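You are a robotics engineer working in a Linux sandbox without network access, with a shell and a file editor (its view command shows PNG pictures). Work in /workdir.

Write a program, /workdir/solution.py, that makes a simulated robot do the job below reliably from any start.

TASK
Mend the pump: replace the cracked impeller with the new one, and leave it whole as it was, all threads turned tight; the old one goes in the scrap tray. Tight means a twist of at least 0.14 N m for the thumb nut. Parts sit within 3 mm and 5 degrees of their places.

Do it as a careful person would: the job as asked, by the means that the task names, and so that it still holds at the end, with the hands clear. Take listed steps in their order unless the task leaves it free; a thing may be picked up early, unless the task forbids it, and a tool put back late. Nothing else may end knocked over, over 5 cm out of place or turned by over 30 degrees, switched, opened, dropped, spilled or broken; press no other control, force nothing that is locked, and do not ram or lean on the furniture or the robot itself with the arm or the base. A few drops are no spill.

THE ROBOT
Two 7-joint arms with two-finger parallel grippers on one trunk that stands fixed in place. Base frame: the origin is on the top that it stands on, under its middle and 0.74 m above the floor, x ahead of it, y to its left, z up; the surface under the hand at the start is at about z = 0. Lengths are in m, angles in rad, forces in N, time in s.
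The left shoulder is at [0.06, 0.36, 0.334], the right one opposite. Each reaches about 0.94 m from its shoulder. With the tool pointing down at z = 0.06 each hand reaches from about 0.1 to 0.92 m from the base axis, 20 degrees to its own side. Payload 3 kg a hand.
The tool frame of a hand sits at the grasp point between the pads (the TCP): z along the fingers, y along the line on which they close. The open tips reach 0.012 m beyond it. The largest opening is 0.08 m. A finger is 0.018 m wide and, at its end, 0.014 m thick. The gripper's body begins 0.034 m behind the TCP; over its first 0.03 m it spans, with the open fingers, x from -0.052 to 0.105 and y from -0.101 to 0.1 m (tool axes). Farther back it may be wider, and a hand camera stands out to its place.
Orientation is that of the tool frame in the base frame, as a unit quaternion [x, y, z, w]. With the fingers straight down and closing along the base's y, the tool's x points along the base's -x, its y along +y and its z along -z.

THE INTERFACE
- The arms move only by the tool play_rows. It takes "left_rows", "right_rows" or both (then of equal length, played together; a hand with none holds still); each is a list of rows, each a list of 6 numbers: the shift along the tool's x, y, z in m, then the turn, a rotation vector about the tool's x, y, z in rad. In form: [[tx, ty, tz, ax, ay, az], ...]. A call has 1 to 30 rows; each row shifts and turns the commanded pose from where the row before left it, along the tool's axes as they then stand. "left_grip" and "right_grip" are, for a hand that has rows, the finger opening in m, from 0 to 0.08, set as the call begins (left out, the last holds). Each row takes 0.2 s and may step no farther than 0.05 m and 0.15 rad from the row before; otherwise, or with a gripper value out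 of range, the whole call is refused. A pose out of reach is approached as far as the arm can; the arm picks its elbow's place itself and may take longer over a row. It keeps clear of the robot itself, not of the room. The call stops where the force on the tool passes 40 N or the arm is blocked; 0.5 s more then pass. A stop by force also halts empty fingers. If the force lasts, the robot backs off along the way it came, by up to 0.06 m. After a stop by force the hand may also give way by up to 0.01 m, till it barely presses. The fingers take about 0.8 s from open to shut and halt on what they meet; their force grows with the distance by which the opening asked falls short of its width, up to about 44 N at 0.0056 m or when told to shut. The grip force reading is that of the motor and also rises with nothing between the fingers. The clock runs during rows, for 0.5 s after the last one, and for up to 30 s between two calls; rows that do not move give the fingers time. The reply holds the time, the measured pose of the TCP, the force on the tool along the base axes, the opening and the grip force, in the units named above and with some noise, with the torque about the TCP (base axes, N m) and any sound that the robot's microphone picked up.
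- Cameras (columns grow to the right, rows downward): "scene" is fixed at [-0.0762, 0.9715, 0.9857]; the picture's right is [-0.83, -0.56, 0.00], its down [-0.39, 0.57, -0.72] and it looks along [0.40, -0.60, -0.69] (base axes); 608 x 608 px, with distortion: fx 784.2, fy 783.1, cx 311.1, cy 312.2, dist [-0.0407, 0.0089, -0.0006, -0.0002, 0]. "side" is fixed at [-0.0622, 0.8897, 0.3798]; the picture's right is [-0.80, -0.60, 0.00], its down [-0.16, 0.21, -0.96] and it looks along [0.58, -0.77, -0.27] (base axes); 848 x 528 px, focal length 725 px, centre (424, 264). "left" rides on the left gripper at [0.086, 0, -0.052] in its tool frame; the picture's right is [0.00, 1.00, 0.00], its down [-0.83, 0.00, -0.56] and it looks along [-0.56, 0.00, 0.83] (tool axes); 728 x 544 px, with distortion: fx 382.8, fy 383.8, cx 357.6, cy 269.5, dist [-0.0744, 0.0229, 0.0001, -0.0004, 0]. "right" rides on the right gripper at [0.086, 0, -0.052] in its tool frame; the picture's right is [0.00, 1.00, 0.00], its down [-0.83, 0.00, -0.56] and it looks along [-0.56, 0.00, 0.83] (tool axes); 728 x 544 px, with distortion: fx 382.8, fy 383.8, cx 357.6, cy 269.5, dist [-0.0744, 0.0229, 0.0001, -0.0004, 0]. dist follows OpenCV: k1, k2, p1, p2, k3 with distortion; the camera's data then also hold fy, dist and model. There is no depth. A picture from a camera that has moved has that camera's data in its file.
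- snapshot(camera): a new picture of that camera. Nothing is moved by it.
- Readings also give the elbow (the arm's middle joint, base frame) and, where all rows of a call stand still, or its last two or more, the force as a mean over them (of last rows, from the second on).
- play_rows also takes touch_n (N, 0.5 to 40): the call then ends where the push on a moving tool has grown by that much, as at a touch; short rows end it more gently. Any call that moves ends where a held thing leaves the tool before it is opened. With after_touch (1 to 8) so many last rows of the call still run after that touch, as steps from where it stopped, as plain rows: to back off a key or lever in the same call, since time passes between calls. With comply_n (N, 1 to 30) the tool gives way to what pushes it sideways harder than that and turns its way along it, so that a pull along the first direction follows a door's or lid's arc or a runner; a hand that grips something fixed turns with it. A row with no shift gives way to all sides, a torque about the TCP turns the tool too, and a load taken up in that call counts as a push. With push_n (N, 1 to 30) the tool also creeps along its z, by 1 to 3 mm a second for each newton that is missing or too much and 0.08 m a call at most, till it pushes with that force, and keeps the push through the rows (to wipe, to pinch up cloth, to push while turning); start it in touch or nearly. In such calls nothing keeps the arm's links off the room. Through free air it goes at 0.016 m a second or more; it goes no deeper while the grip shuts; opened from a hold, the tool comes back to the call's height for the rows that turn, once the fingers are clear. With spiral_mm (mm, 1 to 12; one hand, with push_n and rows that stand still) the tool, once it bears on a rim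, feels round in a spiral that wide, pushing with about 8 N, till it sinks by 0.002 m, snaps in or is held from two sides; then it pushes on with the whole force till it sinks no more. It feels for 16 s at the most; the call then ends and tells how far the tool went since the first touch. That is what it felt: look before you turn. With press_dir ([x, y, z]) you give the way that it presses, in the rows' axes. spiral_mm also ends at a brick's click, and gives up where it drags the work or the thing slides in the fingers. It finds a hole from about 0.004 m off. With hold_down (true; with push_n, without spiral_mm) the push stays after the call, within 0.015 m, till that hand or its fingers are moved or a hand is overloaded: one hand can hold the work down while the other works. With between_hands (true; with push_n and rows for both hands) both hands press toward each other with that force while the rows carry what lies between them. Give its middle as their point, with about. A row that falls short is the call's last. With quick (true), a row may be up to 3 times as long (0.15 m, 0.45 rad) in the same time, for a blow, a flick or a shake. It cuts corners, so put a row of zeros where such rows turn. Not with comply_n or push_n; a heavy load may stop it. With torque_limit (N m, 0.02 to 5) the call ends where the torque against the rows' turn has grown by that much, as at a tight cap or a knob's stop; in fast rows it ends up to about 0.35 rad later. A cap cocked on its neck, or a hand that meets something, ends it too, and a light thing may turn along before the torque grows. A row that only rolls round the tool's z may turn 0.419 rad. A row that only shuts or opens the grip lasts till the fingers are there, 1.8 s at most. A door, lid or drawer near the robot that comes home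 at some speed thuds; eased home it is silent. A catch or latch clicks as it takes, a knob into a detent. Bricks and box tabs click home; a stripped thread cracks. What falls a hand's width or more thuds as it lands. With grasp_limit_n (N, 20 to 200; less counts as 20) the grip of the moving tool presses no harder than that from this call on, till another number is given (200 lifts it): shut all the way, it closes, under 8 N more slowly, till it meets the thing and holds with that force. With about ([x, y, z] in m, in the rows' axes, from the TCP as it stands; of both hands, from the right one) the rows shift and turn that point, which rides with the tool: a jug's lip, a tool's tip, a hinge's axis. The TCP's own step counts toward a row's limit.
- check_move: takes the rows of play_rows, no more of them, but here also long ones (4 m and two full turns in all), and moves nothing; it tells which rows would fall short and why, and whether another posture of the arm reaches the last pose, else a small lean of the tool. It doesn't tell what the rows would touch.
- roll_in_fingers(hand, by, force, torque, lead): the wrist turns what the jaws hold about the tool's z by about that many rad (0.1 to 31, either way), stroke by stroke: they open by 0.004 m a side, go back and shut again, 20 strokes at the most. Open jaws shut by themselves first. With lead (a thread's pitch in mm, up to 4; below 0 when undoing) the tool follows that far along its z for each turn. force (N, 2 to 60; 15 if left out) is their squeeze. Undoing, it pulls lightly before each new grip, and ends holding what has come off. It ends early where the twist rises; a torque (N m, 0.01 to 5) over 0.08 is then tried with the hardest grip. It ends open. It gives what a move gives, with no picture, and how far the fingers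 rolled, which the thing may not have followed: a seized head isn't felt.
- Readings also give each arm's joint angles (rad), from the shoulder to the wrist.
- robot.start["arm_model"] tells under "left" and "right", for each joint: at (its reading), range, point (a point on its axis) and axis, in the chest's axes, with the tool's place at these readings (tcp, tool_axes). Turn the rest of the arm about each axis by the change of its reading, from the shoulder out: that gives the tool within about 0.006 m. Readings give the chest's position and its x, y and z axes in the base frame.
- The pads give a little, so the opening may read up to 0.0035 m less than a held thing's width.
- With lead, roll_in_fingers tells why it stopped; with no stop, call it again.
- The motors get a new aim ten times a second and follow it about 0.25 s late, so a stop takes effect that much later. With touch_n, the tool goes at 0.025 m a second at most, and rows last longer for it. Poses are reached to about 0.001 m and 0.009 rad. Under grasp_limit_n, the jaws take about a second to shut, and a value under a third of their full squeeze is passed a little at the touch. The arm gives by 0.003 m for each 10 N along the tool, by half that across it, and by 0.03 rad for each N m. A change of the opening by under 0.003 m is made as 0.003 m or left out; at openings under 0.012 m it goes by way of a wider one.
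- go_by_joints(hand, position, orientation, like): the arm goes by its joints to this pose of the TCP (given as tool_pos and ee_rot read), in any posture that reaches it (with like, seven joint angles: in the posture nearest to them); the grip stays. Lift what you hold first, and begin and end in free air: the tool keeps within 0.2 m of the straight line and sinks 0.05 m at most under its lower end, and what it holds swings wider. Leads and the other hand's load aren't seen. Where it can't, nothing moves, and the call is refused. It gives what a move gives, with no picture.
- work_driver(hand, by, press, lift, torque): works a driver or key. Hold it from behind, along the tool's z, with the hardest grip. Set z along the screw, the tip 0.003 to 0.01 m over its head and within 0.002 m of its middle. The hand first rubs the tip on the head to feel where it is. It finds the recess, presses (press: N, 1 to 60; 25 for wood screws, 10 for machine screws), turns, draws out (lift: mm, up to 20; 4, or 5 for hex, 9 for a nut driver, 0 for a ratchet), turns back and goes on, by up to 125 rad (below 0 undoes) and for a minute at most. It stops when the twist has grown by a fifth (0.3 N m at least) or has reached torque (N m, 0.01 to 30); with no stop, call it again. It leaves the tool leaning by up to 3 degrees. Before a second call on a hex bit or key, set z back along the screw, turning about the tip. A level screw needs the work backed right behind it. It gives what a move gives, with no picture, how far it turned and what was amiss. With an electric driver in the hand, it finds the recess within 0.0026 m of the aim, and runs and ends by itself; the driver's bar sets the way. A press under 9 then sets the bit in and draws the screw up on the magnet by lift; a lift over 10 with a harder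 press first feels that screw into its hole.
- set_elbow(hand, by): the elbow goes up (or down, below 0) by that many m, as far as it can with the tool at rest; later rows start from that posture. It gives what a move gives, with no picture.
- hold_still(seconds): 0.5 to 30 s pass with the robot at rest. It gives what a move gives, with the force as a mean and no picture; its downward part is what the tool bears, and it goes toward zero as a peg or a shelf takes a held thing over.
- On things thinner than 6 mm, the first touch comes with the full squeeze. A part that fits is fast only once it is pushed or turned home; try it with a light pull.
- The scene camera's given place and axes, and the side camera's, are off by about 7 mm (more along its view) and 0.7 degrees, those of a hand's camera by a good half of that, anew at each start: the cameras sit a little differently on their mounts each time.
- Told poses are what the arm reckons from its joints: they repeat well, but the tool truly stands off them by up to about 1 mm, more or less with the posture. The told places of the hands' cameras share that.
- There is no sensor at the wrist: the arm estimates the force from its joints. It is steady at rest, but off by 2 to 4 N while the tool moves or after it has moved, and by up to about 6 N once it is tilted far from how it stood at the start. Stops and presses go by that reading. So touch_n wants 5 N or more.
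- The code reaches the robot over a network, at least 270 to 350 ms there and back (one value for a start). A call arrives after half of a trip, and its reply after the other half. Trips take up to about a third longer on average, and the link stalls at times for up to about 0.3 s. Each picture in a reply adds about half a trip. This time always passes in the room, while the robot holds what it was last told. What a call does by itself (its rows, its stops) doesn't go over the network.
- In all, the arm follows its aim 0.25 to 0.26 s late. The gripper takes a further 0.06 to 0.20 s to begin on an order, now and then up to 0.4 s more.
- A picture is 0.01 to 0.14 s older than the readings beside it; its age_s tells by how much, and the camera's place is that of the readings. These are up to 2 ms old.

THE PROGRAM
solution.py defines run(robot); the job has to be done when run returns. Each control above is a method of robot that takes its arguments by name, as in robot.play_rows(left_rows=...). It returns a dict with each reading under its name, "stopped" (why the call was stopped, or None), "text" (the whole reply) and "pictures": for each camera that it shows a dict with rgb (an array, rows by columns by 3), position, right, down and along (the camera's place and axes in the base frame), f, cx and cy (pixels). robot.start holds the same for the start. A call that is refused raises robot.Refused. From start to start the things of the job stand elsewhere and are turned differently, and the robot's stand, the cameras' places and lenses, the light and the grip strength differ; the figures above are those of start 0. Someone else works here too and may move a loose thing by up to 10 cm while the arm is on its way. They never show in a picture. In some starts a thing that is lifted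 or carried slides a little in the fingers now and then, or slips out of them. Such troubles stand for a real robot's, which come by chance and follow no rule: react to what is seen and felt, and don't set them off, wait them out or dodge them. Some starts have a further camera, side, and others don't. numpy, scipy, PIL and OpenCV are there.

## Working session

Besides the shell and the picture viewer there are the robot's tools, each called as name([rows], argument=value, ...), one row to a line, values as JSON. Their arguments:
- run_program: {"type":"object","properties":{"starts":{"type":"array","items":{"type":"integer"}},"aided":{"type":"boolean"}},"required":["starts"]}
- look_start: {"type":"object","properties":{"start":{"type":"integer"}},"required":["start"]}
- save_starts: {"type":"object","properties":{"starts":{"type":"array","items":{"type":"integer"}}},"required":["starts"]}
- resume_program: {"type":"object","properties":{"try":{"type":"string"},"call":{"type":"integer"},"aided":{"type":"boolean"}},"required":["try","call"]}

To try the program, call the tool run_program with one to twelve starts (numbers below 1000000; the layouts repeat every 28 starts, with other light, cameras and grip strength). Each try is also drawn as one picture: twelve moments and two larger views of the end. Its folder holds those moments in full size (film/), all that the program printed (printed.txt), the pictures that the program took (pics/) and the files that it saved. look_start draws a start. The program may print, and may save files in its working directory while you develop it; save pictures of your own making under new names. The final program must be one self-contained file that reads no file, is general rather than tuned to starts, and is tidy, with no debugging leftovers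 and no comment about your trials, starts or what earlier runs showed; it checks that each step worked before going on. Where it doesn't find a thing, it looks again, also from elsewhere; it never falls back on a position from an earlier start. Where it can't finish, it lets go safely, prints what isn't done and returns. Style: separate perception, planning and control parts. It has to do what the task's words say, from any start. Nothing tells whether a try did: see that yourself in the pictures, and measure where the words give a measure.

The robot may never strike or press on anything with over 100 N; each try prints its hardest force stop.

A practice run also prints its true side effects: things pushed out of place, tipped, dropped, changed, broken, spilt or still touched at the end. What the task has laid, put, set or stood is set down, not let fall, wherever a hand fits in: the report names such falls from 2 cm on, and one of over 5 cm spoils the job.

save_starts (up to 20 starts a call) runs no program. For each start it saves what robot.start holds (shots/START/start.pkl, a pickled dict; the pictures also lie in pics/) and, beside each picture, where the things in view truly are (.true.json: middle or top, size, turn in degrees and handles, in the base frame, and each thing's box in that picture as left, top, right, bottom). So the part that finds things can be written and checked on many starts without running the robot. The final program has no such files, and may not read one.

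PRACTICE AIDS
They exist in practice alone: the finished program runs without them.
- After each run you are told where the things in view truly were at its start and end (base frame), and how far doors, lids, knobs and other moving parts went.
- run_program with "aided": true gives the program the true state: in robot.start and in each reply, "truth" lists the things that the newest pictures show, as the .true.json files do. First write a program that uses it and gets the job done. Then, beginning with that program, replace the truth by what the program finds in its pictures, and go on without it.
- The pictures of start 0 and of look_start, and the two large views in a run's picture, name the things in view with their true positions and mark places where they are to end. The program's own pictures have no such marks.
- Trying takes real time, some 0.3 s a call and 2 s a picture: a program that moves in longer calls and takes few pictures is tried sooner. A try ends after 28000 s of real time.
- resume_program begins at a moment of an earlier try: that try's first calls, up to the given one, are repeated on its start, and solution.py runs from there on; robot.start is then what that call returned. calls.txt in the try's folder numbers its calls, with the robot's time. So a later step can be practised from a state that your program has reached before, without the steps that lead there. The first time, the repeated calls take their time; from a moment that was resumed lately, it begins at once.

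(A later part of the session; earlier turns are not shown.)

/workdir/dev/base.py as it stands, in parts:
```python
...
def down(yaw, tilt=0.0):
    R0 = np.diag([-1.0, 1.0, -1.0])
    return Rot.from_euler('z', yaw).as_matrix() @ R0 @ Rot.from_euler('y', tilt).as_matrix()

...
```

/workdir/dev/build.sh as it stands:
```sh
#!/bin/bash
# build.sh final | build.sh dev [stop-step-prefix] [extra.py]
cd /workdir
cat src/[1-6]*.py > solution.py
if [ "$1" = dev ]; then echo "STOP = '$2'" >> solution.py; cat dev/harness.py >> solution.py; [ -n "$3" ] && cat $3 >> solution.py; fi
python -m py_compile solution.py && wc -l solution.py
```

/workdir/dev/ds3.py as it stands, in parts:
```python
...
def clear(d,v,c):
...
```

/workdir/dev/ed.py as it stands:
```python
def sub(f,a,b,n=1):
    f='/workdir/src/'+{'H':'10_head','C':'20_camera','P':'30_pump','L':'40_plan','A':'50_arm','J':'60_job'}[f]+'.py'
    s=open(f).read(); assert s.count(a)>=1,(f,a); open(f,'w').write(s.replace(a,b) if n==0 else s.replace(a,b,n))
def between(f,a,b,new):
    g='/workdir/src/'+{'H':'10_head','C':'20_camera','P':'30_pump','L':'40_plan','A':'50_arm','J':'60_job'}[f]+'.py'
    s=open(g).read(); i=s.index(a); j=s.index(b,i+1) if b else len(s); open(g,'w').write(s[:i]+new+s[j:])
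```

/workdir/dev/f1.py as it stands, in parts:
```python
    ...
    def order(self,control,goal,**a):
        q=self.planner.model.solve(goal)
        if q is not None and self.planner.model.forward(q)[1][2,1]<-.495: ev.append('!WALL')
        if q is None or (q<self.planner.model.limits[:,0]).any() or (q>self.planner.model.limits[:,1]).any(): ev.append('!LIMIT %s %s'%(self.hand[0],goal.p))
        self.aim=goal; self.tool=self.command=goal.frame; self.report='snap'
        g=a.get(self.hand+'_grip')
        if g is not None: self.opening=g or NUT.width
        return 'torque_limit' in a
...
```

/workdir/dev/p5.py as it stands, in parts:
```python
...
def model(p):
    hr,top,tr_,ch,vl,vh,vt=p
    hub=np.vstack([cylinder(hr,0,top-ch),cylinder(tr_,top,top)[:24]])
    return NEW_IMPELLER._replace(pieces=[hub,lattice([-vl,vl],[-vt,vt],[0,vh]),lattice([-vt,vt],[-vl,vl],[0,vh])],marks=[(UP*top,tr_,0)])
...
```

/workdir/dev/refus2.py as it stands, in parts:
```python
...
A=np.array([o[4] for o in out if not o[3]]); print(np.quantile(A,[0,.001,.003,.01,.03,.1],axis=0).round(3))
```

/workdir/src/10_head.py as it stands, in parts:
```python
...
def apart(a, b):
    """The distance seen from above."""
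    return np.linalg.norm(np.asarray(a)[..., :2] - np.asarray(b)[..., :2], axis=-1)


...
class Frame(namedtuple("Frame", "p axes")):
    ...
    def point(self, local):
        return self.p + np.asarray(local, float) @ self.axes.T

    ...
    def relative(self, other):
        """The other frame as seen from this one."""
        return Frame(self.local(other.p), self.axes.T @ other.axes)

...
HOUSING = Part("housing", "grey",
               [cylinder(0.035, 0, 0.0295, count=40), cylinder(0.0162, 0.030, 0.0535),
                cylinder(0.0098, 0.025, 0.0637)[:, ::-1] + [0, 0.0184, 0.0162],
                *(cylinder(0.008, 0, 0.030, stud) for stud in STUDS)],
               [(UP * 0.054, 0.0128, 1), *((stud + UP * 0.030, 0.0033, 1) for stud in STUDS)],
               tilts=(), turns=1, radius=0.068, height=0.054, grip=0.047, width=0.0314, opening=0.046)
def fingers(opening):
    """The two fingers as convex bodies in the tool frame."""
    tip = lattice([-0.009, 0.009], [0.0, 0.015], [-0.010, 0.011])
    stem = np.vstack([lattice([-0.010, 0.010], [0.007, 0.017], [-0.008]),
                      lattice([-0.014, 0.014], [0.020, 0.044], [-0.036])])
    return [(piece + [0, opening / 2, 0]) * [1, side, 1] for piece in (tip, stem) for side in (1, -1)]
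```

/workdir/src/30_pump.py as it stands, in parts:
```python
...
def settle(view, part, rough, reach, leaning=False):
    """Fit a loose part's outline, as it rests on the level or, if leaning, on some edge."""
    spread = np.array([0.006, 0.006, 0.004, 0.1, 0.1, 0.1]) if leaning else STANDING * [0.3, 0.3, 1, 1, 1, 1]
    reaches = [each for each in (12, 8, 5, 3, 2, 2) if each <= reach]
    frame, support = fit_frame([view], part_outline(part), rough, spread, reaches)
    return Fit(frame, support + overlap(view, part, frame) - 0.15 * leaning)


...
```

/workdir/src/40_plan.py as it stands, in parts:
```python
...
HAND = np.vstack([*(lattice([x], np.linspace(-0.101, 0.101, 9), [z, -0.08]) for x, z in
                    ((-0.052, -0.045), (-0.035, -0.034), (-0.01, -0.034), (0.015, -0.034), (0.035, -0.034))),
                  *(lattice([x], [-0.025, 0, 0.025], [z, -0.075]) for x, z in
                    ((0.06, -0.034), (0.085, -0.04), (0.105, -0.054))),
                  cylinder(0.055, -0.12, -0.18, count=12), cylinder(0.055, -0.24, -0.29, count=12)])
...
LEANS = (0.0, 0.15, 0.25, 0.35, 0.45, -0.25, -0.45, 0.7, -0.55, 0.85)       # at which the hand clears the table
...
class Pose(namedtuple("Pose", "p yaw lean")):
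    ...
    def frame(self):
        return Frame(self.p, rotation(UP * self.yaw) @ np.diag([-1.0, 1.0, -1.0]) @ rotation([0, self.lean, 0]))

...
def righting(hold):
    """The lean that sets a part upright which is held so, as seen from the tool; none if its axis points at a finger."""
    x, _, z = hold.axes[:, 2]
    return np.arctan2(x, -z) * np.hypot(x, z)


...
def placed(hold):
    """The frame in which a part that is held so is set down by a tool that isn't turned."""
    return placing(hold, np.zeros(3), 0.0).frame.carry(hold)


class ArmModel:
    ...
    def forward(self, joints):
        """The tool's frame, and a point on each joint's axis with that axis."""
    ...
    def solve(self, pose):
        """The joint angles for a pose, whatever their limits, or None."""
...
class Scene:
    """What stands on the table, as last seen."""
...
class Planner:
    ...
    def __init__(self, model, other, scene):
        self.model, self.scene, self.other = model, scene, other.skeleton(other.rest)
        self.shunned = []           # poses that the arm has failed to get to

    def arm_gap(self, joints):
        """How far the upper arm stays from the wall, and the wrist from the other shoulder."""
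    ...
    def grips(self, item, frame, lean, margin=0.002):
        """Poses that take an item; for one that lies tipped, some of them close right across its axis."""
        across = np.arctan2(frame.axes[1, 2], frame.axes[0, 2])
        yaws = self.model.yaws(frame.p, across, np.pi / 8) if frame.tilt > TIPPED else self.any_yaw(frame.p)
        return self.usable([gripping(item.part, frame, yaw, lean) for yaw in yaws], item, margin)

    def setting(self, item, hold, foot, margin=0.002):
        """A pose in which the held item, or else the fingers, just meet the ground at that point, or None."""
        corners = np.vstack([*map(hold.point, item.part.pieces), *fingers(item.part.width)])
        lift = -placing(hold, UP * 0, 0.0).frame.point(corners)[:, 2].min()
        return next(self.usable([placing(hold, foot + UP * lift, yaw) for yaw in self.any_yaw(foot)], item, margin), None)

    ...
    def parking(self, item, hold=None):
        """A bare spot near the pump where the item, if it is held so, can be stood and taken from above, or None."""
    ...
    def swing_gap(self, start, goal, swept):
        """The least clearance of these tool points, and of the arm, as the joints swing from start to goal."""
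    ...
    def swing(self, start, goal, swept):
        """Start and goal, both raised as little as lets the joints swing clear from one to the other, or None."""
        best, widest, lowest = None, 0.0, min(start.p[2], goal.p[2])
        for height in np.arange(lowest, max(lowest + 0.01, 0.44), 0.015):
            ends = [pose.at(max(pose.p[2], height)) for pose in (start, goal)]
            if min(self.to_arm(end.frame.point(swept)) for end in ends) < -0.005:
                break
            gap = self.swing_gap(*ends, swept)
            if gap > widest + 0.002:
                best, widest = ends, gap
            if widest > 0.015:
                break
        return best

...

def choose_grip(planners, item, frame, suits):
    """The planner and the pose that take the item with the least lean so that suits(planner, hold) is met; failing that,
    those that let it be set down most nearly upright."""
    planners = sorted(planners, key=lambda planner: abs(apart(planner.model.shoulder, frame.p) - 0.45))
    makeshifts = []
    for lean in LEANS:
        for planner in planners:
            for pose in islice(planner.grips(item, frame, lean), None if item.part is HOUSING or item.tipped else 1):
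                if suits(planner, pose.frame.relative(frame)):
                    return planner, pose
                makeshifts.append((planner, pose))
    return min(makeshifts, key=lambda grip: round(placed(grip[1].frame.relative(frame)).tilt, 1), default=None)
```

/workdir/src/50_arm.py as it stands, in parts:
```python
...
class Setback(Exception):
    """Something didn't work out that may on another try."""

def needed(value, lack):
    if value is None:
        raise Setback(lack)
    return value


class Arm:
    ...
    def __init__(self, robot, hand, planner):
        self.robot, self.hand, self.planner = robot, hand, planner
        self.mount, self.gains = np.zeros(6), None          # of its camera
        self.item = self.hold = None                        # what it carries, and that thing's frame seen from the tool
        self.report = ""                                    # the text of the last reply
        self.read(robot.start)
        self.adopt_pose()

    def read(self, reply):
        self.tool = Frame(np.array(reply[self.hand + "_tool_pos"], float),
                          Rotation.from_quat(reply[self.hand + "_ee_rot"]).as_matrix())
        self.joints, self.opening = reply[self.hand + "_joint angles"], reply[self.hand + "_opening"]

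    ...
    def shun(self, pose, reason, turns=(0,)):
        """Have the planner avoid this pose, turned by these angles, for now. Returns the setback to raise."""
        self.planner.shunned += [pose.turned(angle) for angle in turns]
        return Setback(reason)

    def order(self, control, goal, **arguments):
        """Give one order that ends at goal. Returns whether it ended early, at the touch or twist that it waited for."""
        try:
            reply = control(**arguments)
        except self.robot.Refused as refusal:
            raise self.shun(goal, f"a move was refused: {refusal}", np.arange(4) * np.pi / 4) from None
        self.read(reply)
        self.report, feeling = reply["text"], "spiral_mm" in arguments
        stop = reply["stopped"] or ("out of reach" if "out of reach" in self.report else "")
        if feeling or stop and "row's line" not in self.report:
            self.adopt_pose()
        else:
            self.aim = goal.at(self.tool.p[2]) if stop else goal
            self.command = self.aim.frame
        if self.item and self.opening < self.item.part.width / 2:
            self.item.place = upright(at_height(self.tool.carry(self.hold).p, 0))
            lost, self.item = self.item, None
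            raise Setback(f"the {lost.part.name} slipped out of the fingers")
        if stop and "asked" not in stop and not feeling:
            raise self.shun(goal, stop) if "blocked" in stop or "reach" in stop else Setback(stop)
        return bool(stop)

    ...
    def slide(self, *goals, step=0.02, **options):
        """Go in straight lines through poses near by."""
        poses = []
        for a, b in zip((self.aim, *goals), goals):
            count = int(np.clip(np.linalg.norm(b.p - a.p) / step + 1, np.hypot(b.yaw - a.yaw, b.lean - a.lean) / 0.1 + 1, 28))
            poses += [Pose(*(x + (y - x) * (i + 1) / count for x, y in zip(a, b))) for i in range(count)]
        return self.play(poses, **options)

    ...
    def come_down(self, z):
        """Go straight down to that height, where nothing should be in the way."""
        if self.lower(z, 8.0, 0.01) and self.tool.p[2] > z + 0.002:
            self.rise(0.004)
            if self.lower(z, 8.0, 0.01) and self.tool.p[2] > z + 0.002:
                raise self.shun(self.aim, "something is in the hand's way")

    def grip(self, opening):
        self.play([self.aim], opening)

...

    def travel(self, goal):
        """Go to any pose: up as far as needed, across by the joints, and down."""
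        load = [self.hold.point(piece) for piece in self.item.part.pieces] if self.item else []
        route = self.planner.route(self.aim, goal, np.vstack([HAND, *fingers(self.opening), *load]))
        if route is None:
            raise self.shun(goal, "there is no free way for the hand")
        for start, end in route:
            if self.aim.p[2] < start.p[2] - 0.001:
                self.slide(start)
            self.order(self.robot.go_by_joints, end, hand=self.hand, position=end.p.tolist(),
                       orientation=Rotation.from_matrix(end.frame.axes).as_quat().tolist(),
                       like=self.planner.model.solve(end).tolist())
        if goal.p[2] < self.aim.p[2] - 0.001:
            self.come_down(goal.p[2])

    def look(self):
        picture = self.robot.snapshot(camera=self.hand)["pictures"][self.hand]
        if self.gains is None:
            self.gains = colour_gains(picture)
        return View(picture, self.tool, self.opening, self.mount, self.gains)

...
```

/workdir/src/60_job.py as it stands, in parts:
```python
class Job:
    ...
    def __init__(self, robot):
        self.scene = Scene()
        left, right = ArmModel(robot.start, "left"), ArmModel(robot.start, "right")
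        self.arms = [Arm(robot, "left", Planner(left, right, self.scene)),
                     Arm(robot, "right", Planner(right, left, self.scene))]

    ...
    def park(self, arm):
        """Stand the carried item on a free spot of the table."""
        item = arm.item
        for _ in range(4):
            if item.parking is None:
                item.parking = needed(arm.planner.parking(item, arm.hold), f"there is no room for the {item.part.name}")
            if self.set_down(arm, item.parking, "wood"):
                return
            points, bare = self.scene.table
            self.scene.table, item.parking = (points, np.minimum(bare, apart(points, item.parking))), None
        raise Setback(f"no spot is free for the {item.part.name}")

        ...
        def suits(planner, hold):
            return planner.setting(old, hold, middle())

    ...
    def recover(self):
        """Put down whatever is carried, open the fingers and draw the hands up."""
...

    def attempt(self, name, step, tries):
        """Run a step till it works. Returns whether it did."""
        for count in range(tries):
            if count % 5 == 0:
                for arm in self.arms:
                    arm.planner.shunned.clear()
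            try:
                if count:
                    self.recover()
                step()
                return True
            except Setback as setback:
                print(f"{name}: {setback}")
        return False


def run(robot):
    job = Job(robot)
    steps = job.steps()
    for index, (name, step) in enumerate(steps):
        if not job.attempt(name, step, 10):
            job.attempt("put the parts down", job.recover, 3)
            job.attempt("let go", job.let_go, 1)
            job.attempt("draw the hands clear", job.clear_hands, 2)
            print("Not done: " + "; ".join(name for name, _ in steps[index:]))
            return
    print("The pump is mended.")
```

```bash
cd /workdir && python - <<'E'
exec(open('/workdir/dev/ed.py').read())
between('L','def choose_grip(',None,'''def choose_grip(planners, item, frame, suits):
    """The planner and the pose that take the item with the least lean so that suits(planner, hold) is met; failing that,
    those that let it be stood on the table most nearly upright; else None."""
    planners = sorted(planners, key=lambda planner: abs(apart(planner.model.shoulder, frame.p) - 0.45))
    makeshifts = {}
    for lean in LEANS:
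        for planner in planners:
            for pose in islice(planner.grips(item, frame, lean), None if item.part is HOUSING or item.tipped else 1):
                hold = pose.frame.relative(frame)
                if suits(planner, hold):
                    return planner, pose
                makeshifts.setdefault((planner, round(righting(hold), 1)), (planner, pose, hold))
    ranked = sorted(makeshifts.values(), key=lambda grip: round(placed(grip[2]).tilt, 1))
    return next(((planner, pose) for planner, pose, hold in ranked if planner.parking(item, hold) is not None), None)
''')
sub('A','''def needed(value''','''class Obstacle(Setback):
    """An arm didn't get to a pose, so that the next try should choose another."""


def needed(value''')
sub('A','''        self.report = ""  ''','''        self.way_back = []                                  # the last swing, reversed
        self.report = ""  ''')
sub('A','''        return Setback(reason)''','''        return Obstacle(reason)''')
sub('A','''        try:
            reply = control(**arguments)
        except self.robot.Refused as refusal:
            raise self.shun(goal, f"a move was refused: {refusal}", np.arange(4) * np.pi / 4) from None
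''','''        reply = control(**arguments)
''')
between('A','    def travel(self, goal):','    def look(self):','''    def swing(self, start, end):
        """Rise to start and go to end by the joints."""
        if self.aim.p[2] < start.p[2] - 0.001:
            self.slide(start)
        self.order(self.robot.go_by_joints, end, hand=self.hand, position=end.p.tolist(),
                   orientation=Rotation.from_matrix(end.frame.axes).as_quat().tolist(),
                   like=self.planner.model.solve(end).tolist())
        self.way_back = [(end, start)]

    def travel(self, goal):
        """Go to any pose: up as far as needed, across, and down. Out of a tight place, go back the way it was entered."""
        load = [self.hold.point(piece) for piece in self.item.part.pieces] if self.item else []
        swept = np.vstack([HAND, *fingers(self.opening), *load])
        route = self.planner.route(self.aim, goal, swept)
        if route is None and self.way_back and apart(self.aim.p, self.way_back[0][0].p) < 0.02:
            route = self.planner.route(self.way_back[0][1], goal, swept)
            route = route and self.way_back + route
        if route is None:
            raise self.shun(goal, "there is no free way for the hand")
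        try:
            for start, end in route:
                self.swing(start, end)
        except self.robot.Refused as refusal:
            raise self.shun(goal, f"a move was refused: {refusal}", np.arange(4) * np.pi / 4) from None
        if goal.p[2] < self.aim.p[2] - 0.001:
            self.come_down(goal.p[2])

''')
sub('J','''            if item.parking is None:
                item.parking = needed''','''            if item.parking is None or not arm.planner.setting(item, arm.hold, item.parking):
                item.parking = needed''')
sub('J','''        self.scene = Scene()
        left''','''        self.robot, self.scene = robot, Scene()
        left''')
between('J','    def attempt(self','def run(robot)','''    def attempt(self, name, step, tries):
        """Run a step till it works. Returns whether it did. Poses are shunned only while obstacles follow each other."""
        setback = None
        for count in range(tries):
            if not isinstance(setback, Obstacle):
                for arm in self.arms:
                    arm.planner.shunned.clear()
            try:
                if count:
                    self.recover()
                step()
                return True
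            except (Setback, self.robot.Refused) as error:
                setback = error
                print(f"{name}: {setback}")
        return False


''')
sub('J','job.attempt(name, step, 10)','job.attempt(name, step, 12)')
E
cat dev/f1.py
```

```text
# kinematic dry run of the whole job
exec(open('/workdir/dev/q1.py').read().split("if __name__")[0])
import types,traceback
def dry(s,seed=0,verbose=False):
    sc0,_=build(s); st=load(f'/workdir/shots/{s}/start.pkl'); rng=np.random.default_rng(seed*100+s)
    robot=types.SimpleNamespace(start=st,Refused=KeyError,play_rows='rows',go_by_joints='joints')
    job=Job(robot); sc=job.scene; ev=[]
    def order(self,control,goal,**a):
        q=self.planner.model.solve(goal)
        if q is not None and self.planner.model.forward(q)[1][2,1]<-.495: ev.append('!WALL')
        if q is None or (q<self.planner.model.limits[:,0]).any() or (q>self.planner.model.limits[:,1]).any(): ev.append('!LIMIT %s %s'%(self.hand[0],goal.p))
        self.aim=goal; self.tool=self.command=goal.frame; self.report='snap'
        g=a.get(self.hand+'_grip')
        if g is not None: self.opening=g or NUT.width
        return 'torque_limit' in a
    def clasp(self,item): part=item.part; self.opening=part.width; ev.append('%s%s%s'%(part.name[0],self.hand[0].upper(),'%.2f'%self.aim.lean if abs(self.aim.lean)>.01 else '')) if part is not NUT else 0
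    def lower(self,z,force=6.,step=0):
        caller=traceback.extract_stack()[-2].name
        if caller=='set_down': self.slide(self.aim.at(z+.012)); return True
        if caller in('fit_impeller','fit_housing'): self.slide(self.aim.at(z+(.015 if caller=='fit_impeller' else .008))); return True
        self.slide(self.aim.at(z)); return False
    Arm.order,Arm.clasp,Arm.lower=order,clasp,lower
    Arm.look=lambda self:types.SimpleNamespace(hide=lambda *a:0,camera=self.tool)
    Arm.holds_fast=lambda self:self.item is not None
    G=globals()
    G['search_pump']=lambda *a:sc.pump or sc0.pump
    G['search_leaflet']=lambda *a:sc0.leaflet
    G['search_tray']=lambda v,c,*a:sc.trays.get(c) or sc0.trays[c]
    G['search_cloth']=lambda *a:sc0.cloth
    G['bare_table']=lambda *a:sc0.table
    G['calibrate']=lambda v,p,d:(Fit(p,1),np.zeros(6))
    G['refine_pump']=lambda v,p,c:p
    G['refine_held']=lambda v,p,h:h
    G['shows_ground']=G['shows_part']=lambda *a:True
    def find_part(v,part,near,within,floor):
        it=min((i for i in sc.items if i.part is part),key=lambda i:apart(i.place.p,near) if i.place else 9)
        if it.fitted: return sc.pump.carry(it.seat)
        if it is sc.new and not it.__dict__.get('seen'): it.seen=True; return sc0.new.place
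        return upright(at_height(near,floor(near)),it.place.yaw)
    G['find_part']=find_part
    if seed:
        for _ in range(200):
            d=rng.uniform(.04,.1)*level(rng.uniform(0,7)); c=rng.choice(['blue','red']); t=sc0.trays[c]; t=t._replace(p=t.p+d)
            P=t.point(lattice([-.5,0,.5],[-.5,0,.5],[0])*[*TRAY_SIZE,0])
            l=sc0.leaflet.local(P)
            if apart(P,sc0.pump.p).min()>.1 and not((l[:,0]>-.01)&(np.abs(l[:,1])<.22)).any() and min(apart(P,[.06,y]).min() for y in(.36,-.36))>.11 and np.abs(P[:,1]).max()<.5:
                sc0.trays[c]=t
                if c=='blue': sc0.new.place=sc0.new.place._replace(p=sc0.new.place.p+d)
                ev.append('%s>%s'%(c,t.p[:2].round(2))); break
    _route=Planner.route
    def route(self,*a):
        r=_route(self,*a)
        if r and len(r)>1: ev.append('via%d'%len(r))
        return r
    Planner.route=route
    t0=time.time()
    try:
      for name,step in job.steps():
        for k in range(4):
            try:
                if k: job.recover()
                step(); break
            except Setback as e: ev.append('[%s: %s]'%(name,e))
        else: ev.append('FAILED'); break
    finally: Planner.route=_route
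    return '%2d/%d %s %.0fs'%(s,seed,' '.join(ev),time.time()-t0)
if __name__=='__main__':
    from multiprocessing import Pool
    seeds=eval(sys.argv[1]); L=[int(a) for a in sys.argv[2:]] or range(28)
    with Pool() as p:
        for o in p.starmap(dry,[(s,k) for k in seeds for s in L],1): print(o[:400])
```

```bash
cd /workdir && timeout 560 python dev/f1.py "[0]" 2 5 9 14 17 19 21 24 26 27 | cut -c1-200; dev/build.sh dev ""
```

```text
 2/0 via2 hR cR nL0.45 nL via2 hR 46s
 5/0 via2 hL cL nR hR via2 via2 27s
 9/0 via2 hL cL nL via2 hR via2 via2 31s
14/0 hR cR nL0.45 via2 nR hR via2 via2 via2 via2 57s
17/0 via2 hL cL nR via2 nL hL via2 24s
19/0 via2 hL via2 cR nL hL via2 via2 via2 19s
21/0 via2 hR cR nL hL via2 via2 23s
24/0 via2 hL cL nR via2 nL0.15 hL via2 19s
26/0 via2 hR via2 cL0.15 via2 nR0.25 nR hR via2 via2 30s
27/0 via2 hR via2 cL nR hL via2 26s
1708 solution.py
```

run_program(starts=[103,223,224,240], aided=true)

```text
start 103: the program ran to its end; ended at 1330 s after 546 calls; force stops 0; side effects: none; picture: runs/037_start103/film.png
truly, at the start (base frame, m): pump jig middle [0.322, -0.066, 0.047], turned -38.0 degrees; pump housing middle [0.334, -0.063, 0.081], turned -38.0 degrees; new impeller middle [0.406, 0.197, 0.015], turned -100.0 degrees; thumb nut middle [0.35, -0.029, 0.091], turned -38.0 degrees; thumb nut middle [0.276, -0.059, 0.091], turned -38.0 degrees; thumb nut middle [0.339, -0.108, 0.091], turned -38.0 degrees; cracked impeller middle [0.322, -0.066, 0.068], turned -38.0 degrees; scrap top [0.399, -0.385, 0.004], turned -76.0 degrees; pump leaflet middle [0.617, -0.138, 0.133], turned -93.0 degrees; scrap tray middle [0.399, -0.385, 0.01], turned -76.0 degrees; spares tray middle [0.41, 0.16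, 0.01], turned -100.0 degrees
truly, at the end (base frame, m): pump jig middle [0.32, -0.065, 0.047], turned -39.0 degrees; pump housing middle [0.332, -0.063, 0.081], turned -39.0 degrees; new impeller middle [0.32, -0.065, 0.068], turned 137.0 degrees; thumb nut middle [0.349, -0.03, 0.091], turned -1.0 degrees; thumb nut middle [0.274, -0.058, 0.091], turned -11.0 degrees; thumb nut middle [0.336, -0.108, 0.091], turned -173.0 degrees; cracked impeller middle [0.4, -0.392, 0.015], turned -91.0 degrees; scrap top [0.399, -0.385, 0.004], turned -76.0 degrees
The pump is mended.

start 223: the program ran to its end; ended at 1420 s after 561 calls; force stops 0; side effects: none; picture: runs/037_start223/film.png
truly, at the start (base frame, m): pump jig middle [0.233, 0.019, 0.047], turned -56.0 degrees; pump housing middle [0.246, 0.018, 0.081], turned -56.0 degrees; new impeller middle [0.358, 0.281, 0.015], turned -95.0 degrees; thumb nut middle [0.272, 0.045, 0.091], turned -56.0 degrees; thumb nut middle [0.192, 0.04, 0.091], turned -56.0 degrees; thumb nut middle [0.236, -0.026, 0.091], turned -56.0 degrees; cracked impeller middle [0.233, 0.019, 0.068], turned -56.0 degrees; scrap top [0.348, -0.303, 0.004], turned -77.0 degrees; spares tray middle [0.365, 0.245, 0.01], turned -95.0 degrees; pump leaflet middle [0.565, 0.066, 0.133], turned -86.0 degrees; yellow t-shirt middle [0.325, 0.514, 0.035], its own corners (two of the hem, then the upper outer ends) [[0.329, 0.594, 0.002], [0.348, 0.519, 0.001], [0.227, 0.497, 0.001], [0.398, 0.574, 0.003]], the middle of its top edge [0.272, 0.422, 0.002], 17% lying open; scrap tray middle [0.348, -0.303, 0.01], turned -77.0 degrees
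truly, at the end (base frame, m): pump jig middle [0.229, 0.017, 0.047], turned -55.0 degrees; pump housing middle [0.241, 0.016, 0.081], turned -56.0 degrees; new impeller middle [0.229, 0.017, 0.068], turned -94.0 degrees; thumb nut middle [0.267, 0.043, 0.091], turned -85.0 degrees; thumb nut middle [0.188, 0.037, 0.091], turned 23.0 degrees; thumb nut middle [0.233, -0.029, 0.091], turned -47.0 degrees; cracked impeller middle [0.344, -0.302, 0.015], turned -14.0 degrees; scrap top [0.349, -0.304, 0.004], turned -77.0 degrees; yellow t-shirt middle [0.325, 0.514, 0.035], its own corners (two of the hem, then the upper outer ends) [[0.329, 0.594, 0.002], [0.348, 0.519, 0.001], [0.227, 0.497, 0.001], [0.398, 0.574, 0.003]], the middle of its top edge [0.272, 0.422, 0.002], 17% lying open
screw on thumb nut 1: the fingers didn't meet the thumb nut
The pump is mended.

start 224: the program ran to its end; ended at 1576 s after 650 calls; force stops 0; side effects: none; picture: runs/037_start224/film.png
truly, at the start (base frame, m): pump jig middle [0.284, 0.13, 0.047], turned -134.0 degrees; pump housing middle [0.285, 0.118, 0.081], turned -134.0 degrees; new impeller middle [0.351, 0.391, 0.015], turned -109.0 degrees; thumb nut middle [0.317, 0.098, 0.091], turned -134.0 degrees; thumb nut middle [0.295, 0.175, 0.091], turned -134.0 degrees; thumb nut middle [0.24, 0.118, 0.091], turned -134.0 degrees; scrap top [0.343, -0.191, 0.004], turned -61.0 degrees; pump leaflet middle [0.565, 0.076, 0.133], turned -90.0 degrees; spares tray middle [0.349, 0.355, 0.01], turned -109.0 degrees; yellow t-shirt middle [0.325, 0.614, 0.035], its own corners (two of the hem, then the upper outer ends) [[0.329, 0.694, 0.002], [0.348, 0.619, 0.001], [0.226, 0.597, 0.001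], [0.398, 0.674, 0.003]], the middle of its top edge [0.272, 0.522, 0.002], 17% lying open; scrap tray middle [0.343, -0.191, 0.01], turned -61.0 degrees
truly, at the end (base frame, m): pump jig middle [0.281, 0.128, 0.047], turned -134.0 degrees; pump housing middle [0.282, 0.116, 0.081], turned -134.0 degrees; new impeller middle [0.281, 0.128, 0.068], turned -115.0 degrees; thumb nut middle [0.314, 0.096, 0.091], turned -112.0 degrees; thumb nut middle [0.292, 0.173, 0.091], turned -83.0 degrees; thumb nut middle [0.236, 0.115, 0.091], turned -73.0 degrees; cracked impeller middle [0.341, -0.197, 0.015], turned -169.0 degrees; scrap top [0.343, -0.191, 0.004], turned -61.0 degrees; yellow t-shirt middle [0.325, 0.614, 0.035], its own corners (two of the hem, then the upper outer ends) [[0.329, 0.694, 0.002], [0.348, 0.619, 0.001], [0.226, 0.597, 0.001], [0.398, 0.674, 0.003]], the middle of its top edge [0.272, 0.522, 0.002], 17% lying open
fit the new impeller: the new impeller has been moved
screw on thumb nut 1: a move was refused: it found no way there; nothing moved
screw on thumb nut 1: no grip on the thumb nut lets it be fitted
The pump is mended.

start 240: the program ran to its end; ended at 1316 s after 532 calls; force stops 0; side effects: none; picture: runs/037_start240/film.png
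truly, at the start (base frame, m): pump jig middle [0.223, -0.032, 0.047], turned -12.0 degrees; pump housing middle [0.233, -0.025, 0.081], turned -12.0 degrees; new impeller middle [0.421, 0.286, 0.015], turned -114.0 degrees; thumb nut middle [0.233, 0.013, 0.091], turned -12.0 degrees; thumb nut middle [0.18, -0.047, 0.091], turned -12.0 degrees; thumb nut middle [0.258, -0.063, 0.091], turned -12.0 degrees; cracked impeller middle [0.223, -0.032, 0.068], turned -12.0 degrees; scrap top [0.396, -0.236, 0.004], turned -120.0 degrees; scrap tray middle [0.396, -0.236, 0.01], turned -120.0 degrees; pump leaflet middle [0.626, -0.058, 0.133], turned -89.0 degrees; spares tray middle [0.416, 0.25, 0.01], turned -114.0 degrees
truly, at the end (base frame, m): pump jig middle [0.221, -0.032, 0.047], turned -12.0 degrees; pump housing middle [0.231, -0.025, 0.081], turned -13.0 degrees; new impeller middle [0.221, -0.032, 0.068], turned 101.0 degrees; thumb nut middle [0.231, 0.013, 0.091], turned -154.0 degrees; thumb nut middle [0.178, -0.046, 0.091], turned -13.0 degrees; thumb nut middle [0.255, -0.063, 0.091], turned 37.0 degrees; cracked impeller middle [0.399, -0.237, 0.015], turned -5.0 degrees; scrap top [0.396, -0.236, 0.004], turned -120.0 degrees; yellow t-shirt middle [0.375, 0.514, 0.035], its own corners (two of the hem, then the upper outer ends) [[0.38, 0.594, 0.002], [0.398, 0.518, 0.001], [0.277, 0.497, 0.001], [0.448, 0.574, 0.003]], the middle of its top edge [0.322, 0.422, 0.002], 17% lying open
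The pump is mended.
```

```bash
cd /workdir; for s in 223 224; do echo "--- $s"; awk '/== screw on thumb nut 1/,/== screw on thumb nut 2/' runs/037_start$s/note.txt | cut -c1-110; done; for s in 103 223 224 240; do grep -E 'None|False' runs/037_start$s/note.txt | tr '\n' ';'; echo; done
```

```text
--- 223
== screw on thumb nut 1 call 295 t 754.6
   299 find_part thumb nut [ 0.2881 -0.1112 -0.    ] yaw 0.3 tilt 0.0
SETBACK call 302 the fingers didn't meet the thumb nut
   308 find_part thumb nut [ 0.2256 -0.1465 -0.    ] yaw 0.2 tilt 0.0
   310 find_part thumb nut [ 0.2259 -0.1466  0.    ] yaw 0.6 tilt 0.0
   315 find_part thumb nut [ 0.2251 -0.1469 -0.    ] yaw 0.1 tilt 0.0
   323 refine_pump  [0.2304 0.018  0.    ] yaw -54.9 tilt 0.0
== screw on thumb nut 2 call 380 t 968.4
--- 224
== screw on thumb nut 1 call 297 t 745.5
SETBACK call 301 a move was refused: it found no way there; nothing moved
   304 find_part thumb nut [0.1553 0.1634 0.    ] yaw 0.4 tilt 0.0
   306 find_part thumb nut [0.1552 0.1632 0.    ] yaw 0.3 tilt 0.0
   310 find_part thumb nut [ 0.155   0.1639 -0.    ] yaw 0.2 tilt 0.0
   318 shows_ground wood True
   322 find_part thumb nut [ 0.1558  0.1648 -0.    ] yaw 0.6 tilt 0.0
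   327 find_part thumb nut [ 0.156   0.1651 -0.    ] yaw 0.3 tilt 0.0
   335 shows_ground wood True
   339 find_part thumb nut [ 0.1566  0.1647 -0.    ] yaw 0.2 tilt 0.0
   344 find_part thumb nut [0.1564 0.1651 0.    ] yaw 0.4 tilt 0.0
   352 shows_ground wood True
   356 find_part thumb nut [ 0.1556  0.1652 -0.    ] yaw 0.2 tilt 0.0
   361 find_part thumb nut [0.1555 0.1652 0.    ] yaw 0.4 tilt 0.0
   369 shows_ground wood True
   373 find_part thumb nut [ 0.1563  0.1653 -0.    ] yaw 0.3 tilt 0.0
   378 find_part thumb nut [ 0.1562  0.1653 -0.    ] yaw 0.4 tilt 0.0
   386 shows_ground wood True
   390 find_part thumb nut [ 0.1562  0.1648 -0.    ] yaw 0.3 tilt 0.0
   395 find_part thumb nut [ 0.1561  0.1647 -0.    ] yaw 0.5 tilt 0.0
   403 shows_ground wood True
   407 find_part thumb nut [0.156  0.1641 0.    ] yaw 0.4 tilt 0.0
SETBACK call 407 no grip on the thumb nut lets it be fitted
   413 find_part thumb nut [0.1559 0.1638 0.    ] yaw 0.6 tilt 0.0
   421 refine_pump  [ 0.2826  0.1292 -0.    ] yaw -134.3 tilt 0.0
== screw on thumb nut 2 call 472 t 1158.1
```

```bash
cd /workdir && python dev/refus2.py | grep 037_; python - <<'E'
exec(open('/workdir/dev/refus2.py').read().split("out=[]")[0])
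R=[]
for name,n,h,ref,q0,q1,qe,m in rows:
    o=[]
    for q in np.linspace(q0,q1,9):
        t,P,_=m.forward(q); 
        fore=np.linspace(P[3],P[5],8); i=apart(fore,[0,0]).argmin()
        o.append([apart(fore[i],[0,0]),fore[i,2],*fore[i,:2],*P[5],*P[3]])
    o=np.array(o); R.append((ref,*o[o[:,0].argmin()],o[:,0].argmin(),h=='left',int(name[:3]),n))
R=np.array(R); R=R[R[:,1]<.135]
for z0,z1 in ((0,.35),(.35,.45),(.45,.55),(.55,.6),(.6,.65),(.65,1)):
    k=(R[:,2]>=z0)&(R[:,2]<z1); A=R[k&(R[:,0]==0)]; B=R[k&(R[:,0]==1)]
    print(z0,z1,'acc',len(A),np.sort(A[:,1])[:8].round(3),'ref',np.sort(B[:,1]).round(3))
print(R[(R[:,2]>.6)&(R[:,1]<.125)].round(2)[:24])
E
```

```text
037_start224 300 r min [0.16 0.23 0.13 0.13 0.37] z0.56 end [0.16 0.23 0.13] q [-0.06  2.08  0.    1.12  1.18]
0 0.35 acc 22 [0.11 0.12 0.12 0.12 0.12 0.12 0.12 0.12] ref []
0.35 0.45 acc 171 [0.07 0.07 0.07 0.08 0.08 0.08 0.08 0.08] ref [0.05 0.05 0.13]
0.45 0.55 acc 59 [0.1  0.11 0.11 0.11 0.11 0.11 0.11 0.11] ref [0.06 0.07 0.07 0.07 0.07 0.07 0.07 0.07 0.07 0.07 0.07 0.07 0.07]
0.55 0.6 acc 6 [0.05 0.05 0.11 0.12 0.12 0.13] ref [0.11 0.11 0.11 0.12 0.12]
0.6 0.65 acc 0 [] ref []
0.65 1 acc 0 [] ref []
[]
```

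```bash
cd /workdir && python - <<'E'
exec(open('/workdir/dev/ed.py').read())
between('A','    def swing(self, start, end):','    def look(self):','''    def swing(self, start, end):
        """Rise to start and go to end by the joints. Returns whether the robot accepts that."""
        if self.aim.p[2] < start.p[2] - 0.001:
            self.slide(start)
        try:
            self.order(self.robot.go_by_joints, end, hand=self.hand, position=end.p.tolist(),
                       orientation=Rotation.from_matrix(end.frame.axes).as_quat().tolist(),
                       like=self.planner.model.solve(end).tolist())
        except self.robot.Refused:
            self.planner.refused.append(end.p)
            return False
        self.way_back = [(end, start)]
        return True

    def route_to(self, goal):
        """The swings to above goal, or None. Out of a tight place they lead back the way it was entered."""
        load = [self.hold.point(piece) for piece in self.item.part.pieces] if self.item else []
        swept = np.vstack([HAND, *fingers(self.opening), *load])
        route = self.planner.route(self.aim, goal, swept)
        if route is None and self.way_back and apart(self.aim.p, self.way_back[0][0].p) < 0.02:
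            route = self.planner.route(self.way_back[0][1], goal, swept)
            return route and self.way_back + route
        return route

    def travel(self, goal):
        """Go to any pose: up as far as needed, across, and down."""
        self.planner.refused.clear()
        for _ in range(3):
            route = self.route_to(goal)
            if route and all(self.swing(start, end) for start, end in route):
                if goal.p[2] < self.aim.p[2] - 0.001:
                    self.come_down(goal.p[2])
                return
            if route is None:
                break
        raise self.shun(goal, "there is no free way for the hand", np.arange(4 if self.planner.refused else 1) * np.pi / 4)

''')
sub('L','''        self.shunned = []           # poses that the arm has failed to get to
''','''        self.shunned = []           # poses that the arm has failed to get to
        self.refused = []           # points to which the robot wouldn't swing on the way to the present goal
''')
sub('L','''                break
            gap = self.swing_gap(*ends, swept)''','''                break
            if any(np.linalg.norm(ends[1].p - point) < 0.06 for point in self.refused):
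                continue
            gap = self.swing_gap(*ends, swept)''')
E
cat dev/dt2.py; (time python dev/dt.py '037_*' /tmp/d_sun.pkl 1 1) 2>&1 | tail -4;  python dev/dt2.py /tmp/d_sun.pkl 14
```

```text
import pickle,sys,numpy as np
np.set_printoptions(precision=2,suppress=True,linewidth=200)
R=[r for f in sys.argv[1].split(',') for r in pickle.load(open(f,'rb'))]; V=len(sys.argv)>2
RAD={'thumb nut':.008,'new impeller':.015,'cracked impeller':.015,'pump housing':.04}
G={}
for c,dist,o,dt in R: G.setdefault((c[1],int(round(c[4]/30)*30) if c[4]>25 else 10*(c[4]>3)),[]).append((c,dist,o,dt))
for key,rr in sorted(G.items()):
    rows=[]
    for c,dist,o,dt in rr:
        at=o[:,4]<RAD[c[1]]*2; right=at&(np.abs(o[:,5]-c[4])<(4 if c[4]<25 and 'hous' in c[1] else 14))&(o[:,4]<.005)
        b=lambda m:o[m][o[m][:,2].argmax()] if m.any() else np.zeros(o.shape[1])
        rows.append((c[0][14:-4],dist,b(right),b(at&~right),b(~at),c))
    ok=[r for r in rows if r[2][2]>max(1.3,r[3][2],r[4][2])]
    wrong=[r for r in rows if r[3][2]>max(1.3,r[2][2],r[4][2])]; false=[r for r in rows if r[4][2]>max(1.3,r[2][2]-.15)]
    print(key,len(rows),'ok',len(ok),'wrong stance',len(wrong),'false',len(false),'maxfalse %.2f'%max(r[4][2] for r in rows),'time %.1f'%np.mean([r[3] for r in rr]),'true q',np.quantile([r[2][2] for r in rows],[0,.1,.5]),'margin q',np.quantile([r[2][2]-r[3][2] for r in rows],[0,.1,.5]))
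    for r in sorted(rows,key=lambda r:min(r[2][2]-1.3,r[2][2]-r[3][2],r[2][2]-r[4][2]))[:int(sys.argv[2]) if V else 0]:
        print('    ',r[0],'d%.2f'%r[1],'T',r[5][4],'right k%d l%d %.2f t%d'%(*r[2][:3],r[2][5]),'| wrong l%d %.2f t%d e%.0f'%(*r[3][1:3],r[3][5],r[3][4]*1e3),'| false l%d %.2f t%d'%(*r[4][1:3],r[4][5]))

real	7m34.774s
user	14m39.315s
sys	0m2.067s
('cracked impeller', 0) 4 ok 4 wrong stance 0 false 0 maxfalse 0.62 time 5.4 true q [1.64 1.65 1.7 ] margin q [0.3  0.32 0.38]
     037_start240/v0246 d0.13 T 0 right k0 l0 1.69 t0 | wrong l1 1.39 t178 e1 | false l0 0.00 t0
     037_start223/v0248 d0.14 T 0 right k0 l0 1.64 t0 | wrong l1 1.26 t176 e1 | false l0 0.00 t0
     037_start224/v0246 d0.14 T 0 right k2 l0 1.70 t0 | wrong l1 1.32 t175 e2 | false l0 0.23 t0
     037_start103/v0249 d0.13 T 0 right k0 l0 1.72 t0 | wrong l1 1.20 t173 e2 | false l0 0.62 t136
('new impeller', 0) 14 ok 13 wrong stance 1 false 0 maxfalse 1.45 time 8.4 true q [1.66 1.7  1.78] margin q [-0.04  0.06  0.2 ]
     037_start224/v0251 d0.18 T 0 right k0 l0 1.76 t0 | wrong l0 1.80 t180 e1 | false l1 1.01 t83
     037_start103/v0254 d0.18 T 0 right k0 l0 1.89 t0 | wrong l0 1.84 t180 e2 | false l1 1.33 t77
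     037_start103/v0252 d0.22 T 0 right k0 l0 1.77 t0 | wrong l0 1.70 t180 e1 | false l0 1.27 t89
     037_start240/v0251 d0.18 T 0 right k0 l0 1.90 t0 | wrong l0 1.82 t180 e1 | false l0 1.05 t136
     037_start224/v0249 d0.22 T 0 right k0 l0 1.74 t0 | wrong l0 1.64 t180 e1 | false l1 1.30 t83
     037_start223/v0254 d0.19 T 0 right k0 l0 1.84 t0 | wrong l1 1.69 t176 e1 | false l0 1.45 t180
     037_start223/v0252 d0.23 T 0 right k0 l0 1.69 t0 | wrong l0 1.49 t180 e1 | false l0 1.11 t90
     037_start240/v0249 d0.22 T 0 right k0 l0 1.85 t0 | wrong l0 1.65 t180 e2 | false l0 1.12 t90
     037_start224/v0256 d0.11 T 0 right k0 l0 1.66 t0 | wrong l0 1.02 t0 e5 | false l0 0.00 t0
     037_start223/v0259 d0.13 T 0 right k4 l0 1.77 t0 | wrong l1 1.37 t178 e1 | false l0 1.23 t0
     037_start240/v0254 d0.13 T 0 right k0 l0 1.75 t0 | wrong l1 1.34 t176 e2 | false l1 1.26 t78
     037_start224/v0264 d0.14 T 0 right k0 l0 1.90 t0 | wrong l1 1.46 t178 e1 | false l0 1.31 t136
     037_start103/v0258 d0.14 T 0 right k2 l0 1.78 t0 | wrong l1 1.34 t176 e2 | false l0 1.09 t136
     037_start224/v0090 d0.36 T 0 right k2 l0 1.83 t0 | wrong l0 1.22 t180 e13 | false l0 1.20 t136
('thumb nut', 0) 71 ok 71 wrong stance 0 false 1 maxfalse 1.55 time 10.5 true q [1.49 1.55 1.65] margin q [0.06 0.22 0.32]
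     037_start223/v0323 d0.26 T 0 right k0 l0 1.54 t0 | wrong l0 1.47 t89 e1 | false l0 1.11 t89
     037_start223/v0393 d0.25 T 0 right k10 l0 1.62 t0 | wrong l0 1.54 t89 e0 | false l0 0.76 t49
     037_start223/v0280 d0.31 T 0 right k9 l1 1.62 t2 | wrong l0 1.53 t89 e5 | false l0 1.36 t89
     037_start224/v0304 d0.20 T 0 right k14 l0 1.67 t0 | wrong l0 1.41 t49 e1 | false l0 1.55 t49
     037_start224/v0283 d0.26 T 0 right k6 l0 1.55 t0 | wrong l0 1.42 t89 e1 | false l0 0.00 t0
     037_start223/v0225 d0.28 T 0 right k14 l0 1.49 t0 | wrong l0 1.34 t90 e4 | false l0 1.04 t0
     037_start224/v0271 d0.27 T 0 right k6 l0 1.73 t0 | wrong l0 1.56 t89 e1 | false l0 0.00 t0
     037_start223/v0299 d0.14 T 0 right k2 l0 1.57 t0 | wrong l0 1.38 t89 e0 | false l0 1.05 t89
     037_start240/v0295 d0.13 T 0 right k0 l0 1.51 t0 | wrong l0 1.28 t89 e1 | false l0 0.96 t89
     037_start224/v0421 d0.24 T 0 right k2 l0 1.66 t0 | wrong l0 1.44 t89 e1 | false l0 0.00 t0
     037_start224/v0149 d0.13 T 0 right k2 l0 1.52 t0 | wrong l0 1.16 t89 e1 | false l0 1.21 t180
     037_start103/v0298 d0.13 T 0 right k6 l0 1.70 t0 | wrong l0 1.46 t89 e2 | false l0 0.00 t0
     037_start224/v0225 d0.26 T 0 right k2 l0 1.55 t0 | wrong l0 1.20 t89 e0 | false l0 0.77 t49
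     037_start224/v0339 d0.14 T 0 right k2 l0 1.55 t0 | wrong l0 1.28 t49 e2 | false l0 1.26 t49
```

```bash
cd /workdir && ls -lt /tmp/*.pkl dev/*.pkl 2>/dev/null | head -8; (time timeout 570 python dev/dt.py '031_*' /tmp/d_tip.pkl 0 2) 2>&1 | tail -4;  python dev/dt2.py /tmp/d_tip.pkl 4
```

```text
-rw-r--r-- 1 agent agent  505077 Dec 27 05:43 /tmp/d_sun.pkl
-rw-r--r-- 1 agent agent  924193 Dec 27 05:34 /tmp/ref.pkl
-rw-r--r-- 1 agent agent 1293999 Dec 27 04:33 /tmp/h_old.pkl
-rw-r--r-- 1 agent agent  115930 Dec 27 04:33 /tmp/h_sun.pkl
-rw-r--r-- 1 agent agent  413604 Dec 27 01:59 /tmp/d4.pkl
-rw-r--r-- 1 agent agent  187408 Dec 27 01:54 /tmp/d3.pkl
-rw-r--r-- 1 agent agent  523378 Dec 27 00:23 /tmp/d2.pkl
-rw-r--r-- 1 agent agent  214289 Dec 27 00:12 /tmp/d1.pkl

real	9m30.012s
user	0m0.634s
sys	0m0.380sTraceback (most recent call last):
  File "/workdir/dev/dt2.py", line 3, in <module>
    R=[r for f in sys.argv[1].split(',') for r in pickle.load(open(f,'rb'))]; V=len(sys.argv)>2
                                                              ~~~~^^^^^^^^
FileNotFoundError: [Errno 2] No such file or directory: '/tmp/d_tip.pkl'
```

```bash
cd /workdir && pkill -f dev/dt.py; (python dev/dt.py '031_*' /tmp/d_tip.pkl 0 3 > /tmp/dt.log 2>&1 &) ; python - <<'E'
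import pickle,numpy as np
np.set_printoptions(precision=2,suppress=True,linewidth=200)
for f in ('d2','d3','d4'):
    R=pickle.load(open(f'/tmp/{f}.pkl','rb')); G={}
    for c,dist,o,dt in R:
        if c[4]<25: continue
        at=o[:,4]<.012; right=at&(np.abs(o[:,5]-c[4])<14); up=at&(o[:,5]<25)
        if right.any() and up.any(): G.setdefault((c[1],int(round(c[4]/30)*30)),[]).append((o[right,2].max()-o[up,2].max(),dist))
    for k,v in sorted(G.items()): v=np.array(sorted(v)); print(f,k,len(v),v[:6,0],v[:6,1])
E
```

```text
d2 ('thumb nut', 90) 19 [-0.01  0.01  0.05  0.07  0.08  0.09] [0.29 0.29 0.29 0.29 0.29 0.19]
d2 ('thumb nut', 180) 9 [0.3  0.3  0.33 0.33 0.34 0.35] [0.13 0.14 0.13 0.13 0.13 0.13]
d3 ('cracked impeller', 90) 3 [0.56 0.66 0.76] [0.28 0.14 0.14]
d3 ('cracked impeller', 150) 6 [0.3  0.3  0.36 0.39 0.4  0.42] [0.22 0.22 0.18 0.18 0.22 0.18]
d3 ('cracked impeller', 180) 3 [0.02 0.07 0.07] [0.22 0.15 0.22]
d3 ('new impeller', 90) 1 [0.8] [0.22]
d3 ('new impeller', 150) 5 [0.52 0.57 0.6  0.62 0.68] [0.22 0.22 0.18 0.18 0.18]
d3 ('thumb nut', 60) 37 [-0.08 -0.01  0.06  0.09  0.09  0.1 ] [0.12 0.13 0.29 0.18 0.18 0.19]
d3 ('thumb nut', 90) 9 [-0.05  0.05  0.06  0.29  0.35  0.47] [0.18 0.24 0.21 0.23 0.14 0.12]
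d3 ('thumb nut', 180) 4 [0.07 0.3  0.65 0.68] [0.23 0.11 0.22 0.19]
d4 ('cracked impeller', 90) 3 [0.59 0.65 0.76] [0.28 0.14 0.14]
d4 ('cracked impeller', 150) 6 [0.3  0.3  0.36 0.39 0.42 0.42] [0.22 0.22 0.18 0.18 0.18 0.22]
d4 ('cracked impeller', 180) 3 [0.02 0.06 0.09] [0.22 0.22 0.15]
d4 ('new impeller', 90) 1 [0.8] [0.22]
d4 ('new impeller', 150) 5 [0.11 0.25 0.52 0.56 0.6 ] [0.18 0.18 0.22 0.22 0.18]
d4 ('thumb nut', 60) 37 [0.32 0.33 0.35 0.37 0.4  0.41] [0.13 0.23 0.22 0.19 0.19 0.22]
d4 ('thumb nut', 90) 9 [0.06 0.17 0.18 0.3  0.44 0.46] [0.21 0.24 0.18 0.23 0.14 0.18]
d4 ('thumb nut', 180) 4 [0.07 0.3  0.65 0.68] [0.23 0.11 0.22 0.19]
```

```bash
cd /workdir && python - <<'E'
exec(open('/workdir/dev/ed.py').read())
sub('P','''    """Fit a loose part's outline, as it rests on the level or, if leaning, on some edge."""''','''    """Fit a loose part's outline, as it rests on the level or, if leaning, on some edge. Unlikely stances score less."""''')
sub('P','- 0.15 * leaning)','- 0.15 * leaning - 0.12 * (frame.tilt > 2.9))')
E
python - <<'E'
exec(open('/workdir/dev/util.py').read())
import json
best=None
for s in (218,254,220,242,210):
  for cam in ('side','left','right'):
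    T=json.load(open(f'shots/{s}/pics/000_{cam}.true.json'))['things']
    for t in T:
        if t['name']=='pump leaflet' and 'box' in t: print(s,cam,t['box'])
E
```

```text
218 side [168, 143, 421, 413]
218 left [-18, 86, 188, 516]
218 right [179, 20, 733, 443]
254 side [189, 118, 416, 443]
254 left [-18, 35, 272, 485]
254 right [294, 29, 732, 461]
220 side [66, 141, 285, 508]
220 left [-19, 20, 578, 395]
220 right [584, 9, 734, 259]
242 side [56, 190, 290, 528]
242 left [-19, -11, 684, 432]
242 right [461, 154, 734, 549]
210 side [213, 83, 407, 363]
210 left [-20, 140, 74, 311]
210 right [-18, -11, 732, 469]
```

```bash
cd /workdir && python - <<'E'
import cv2
im=cv2.imread('shots/242/pics/000_left.png')[::-1,::-1]
cv2.imwrite('/tmp/a.png',cv2.resize(im,None,fx=1.6,fy=1.6,interpolation=cv2.INTER_CUBIC))
E
```

```text
(no output)
```

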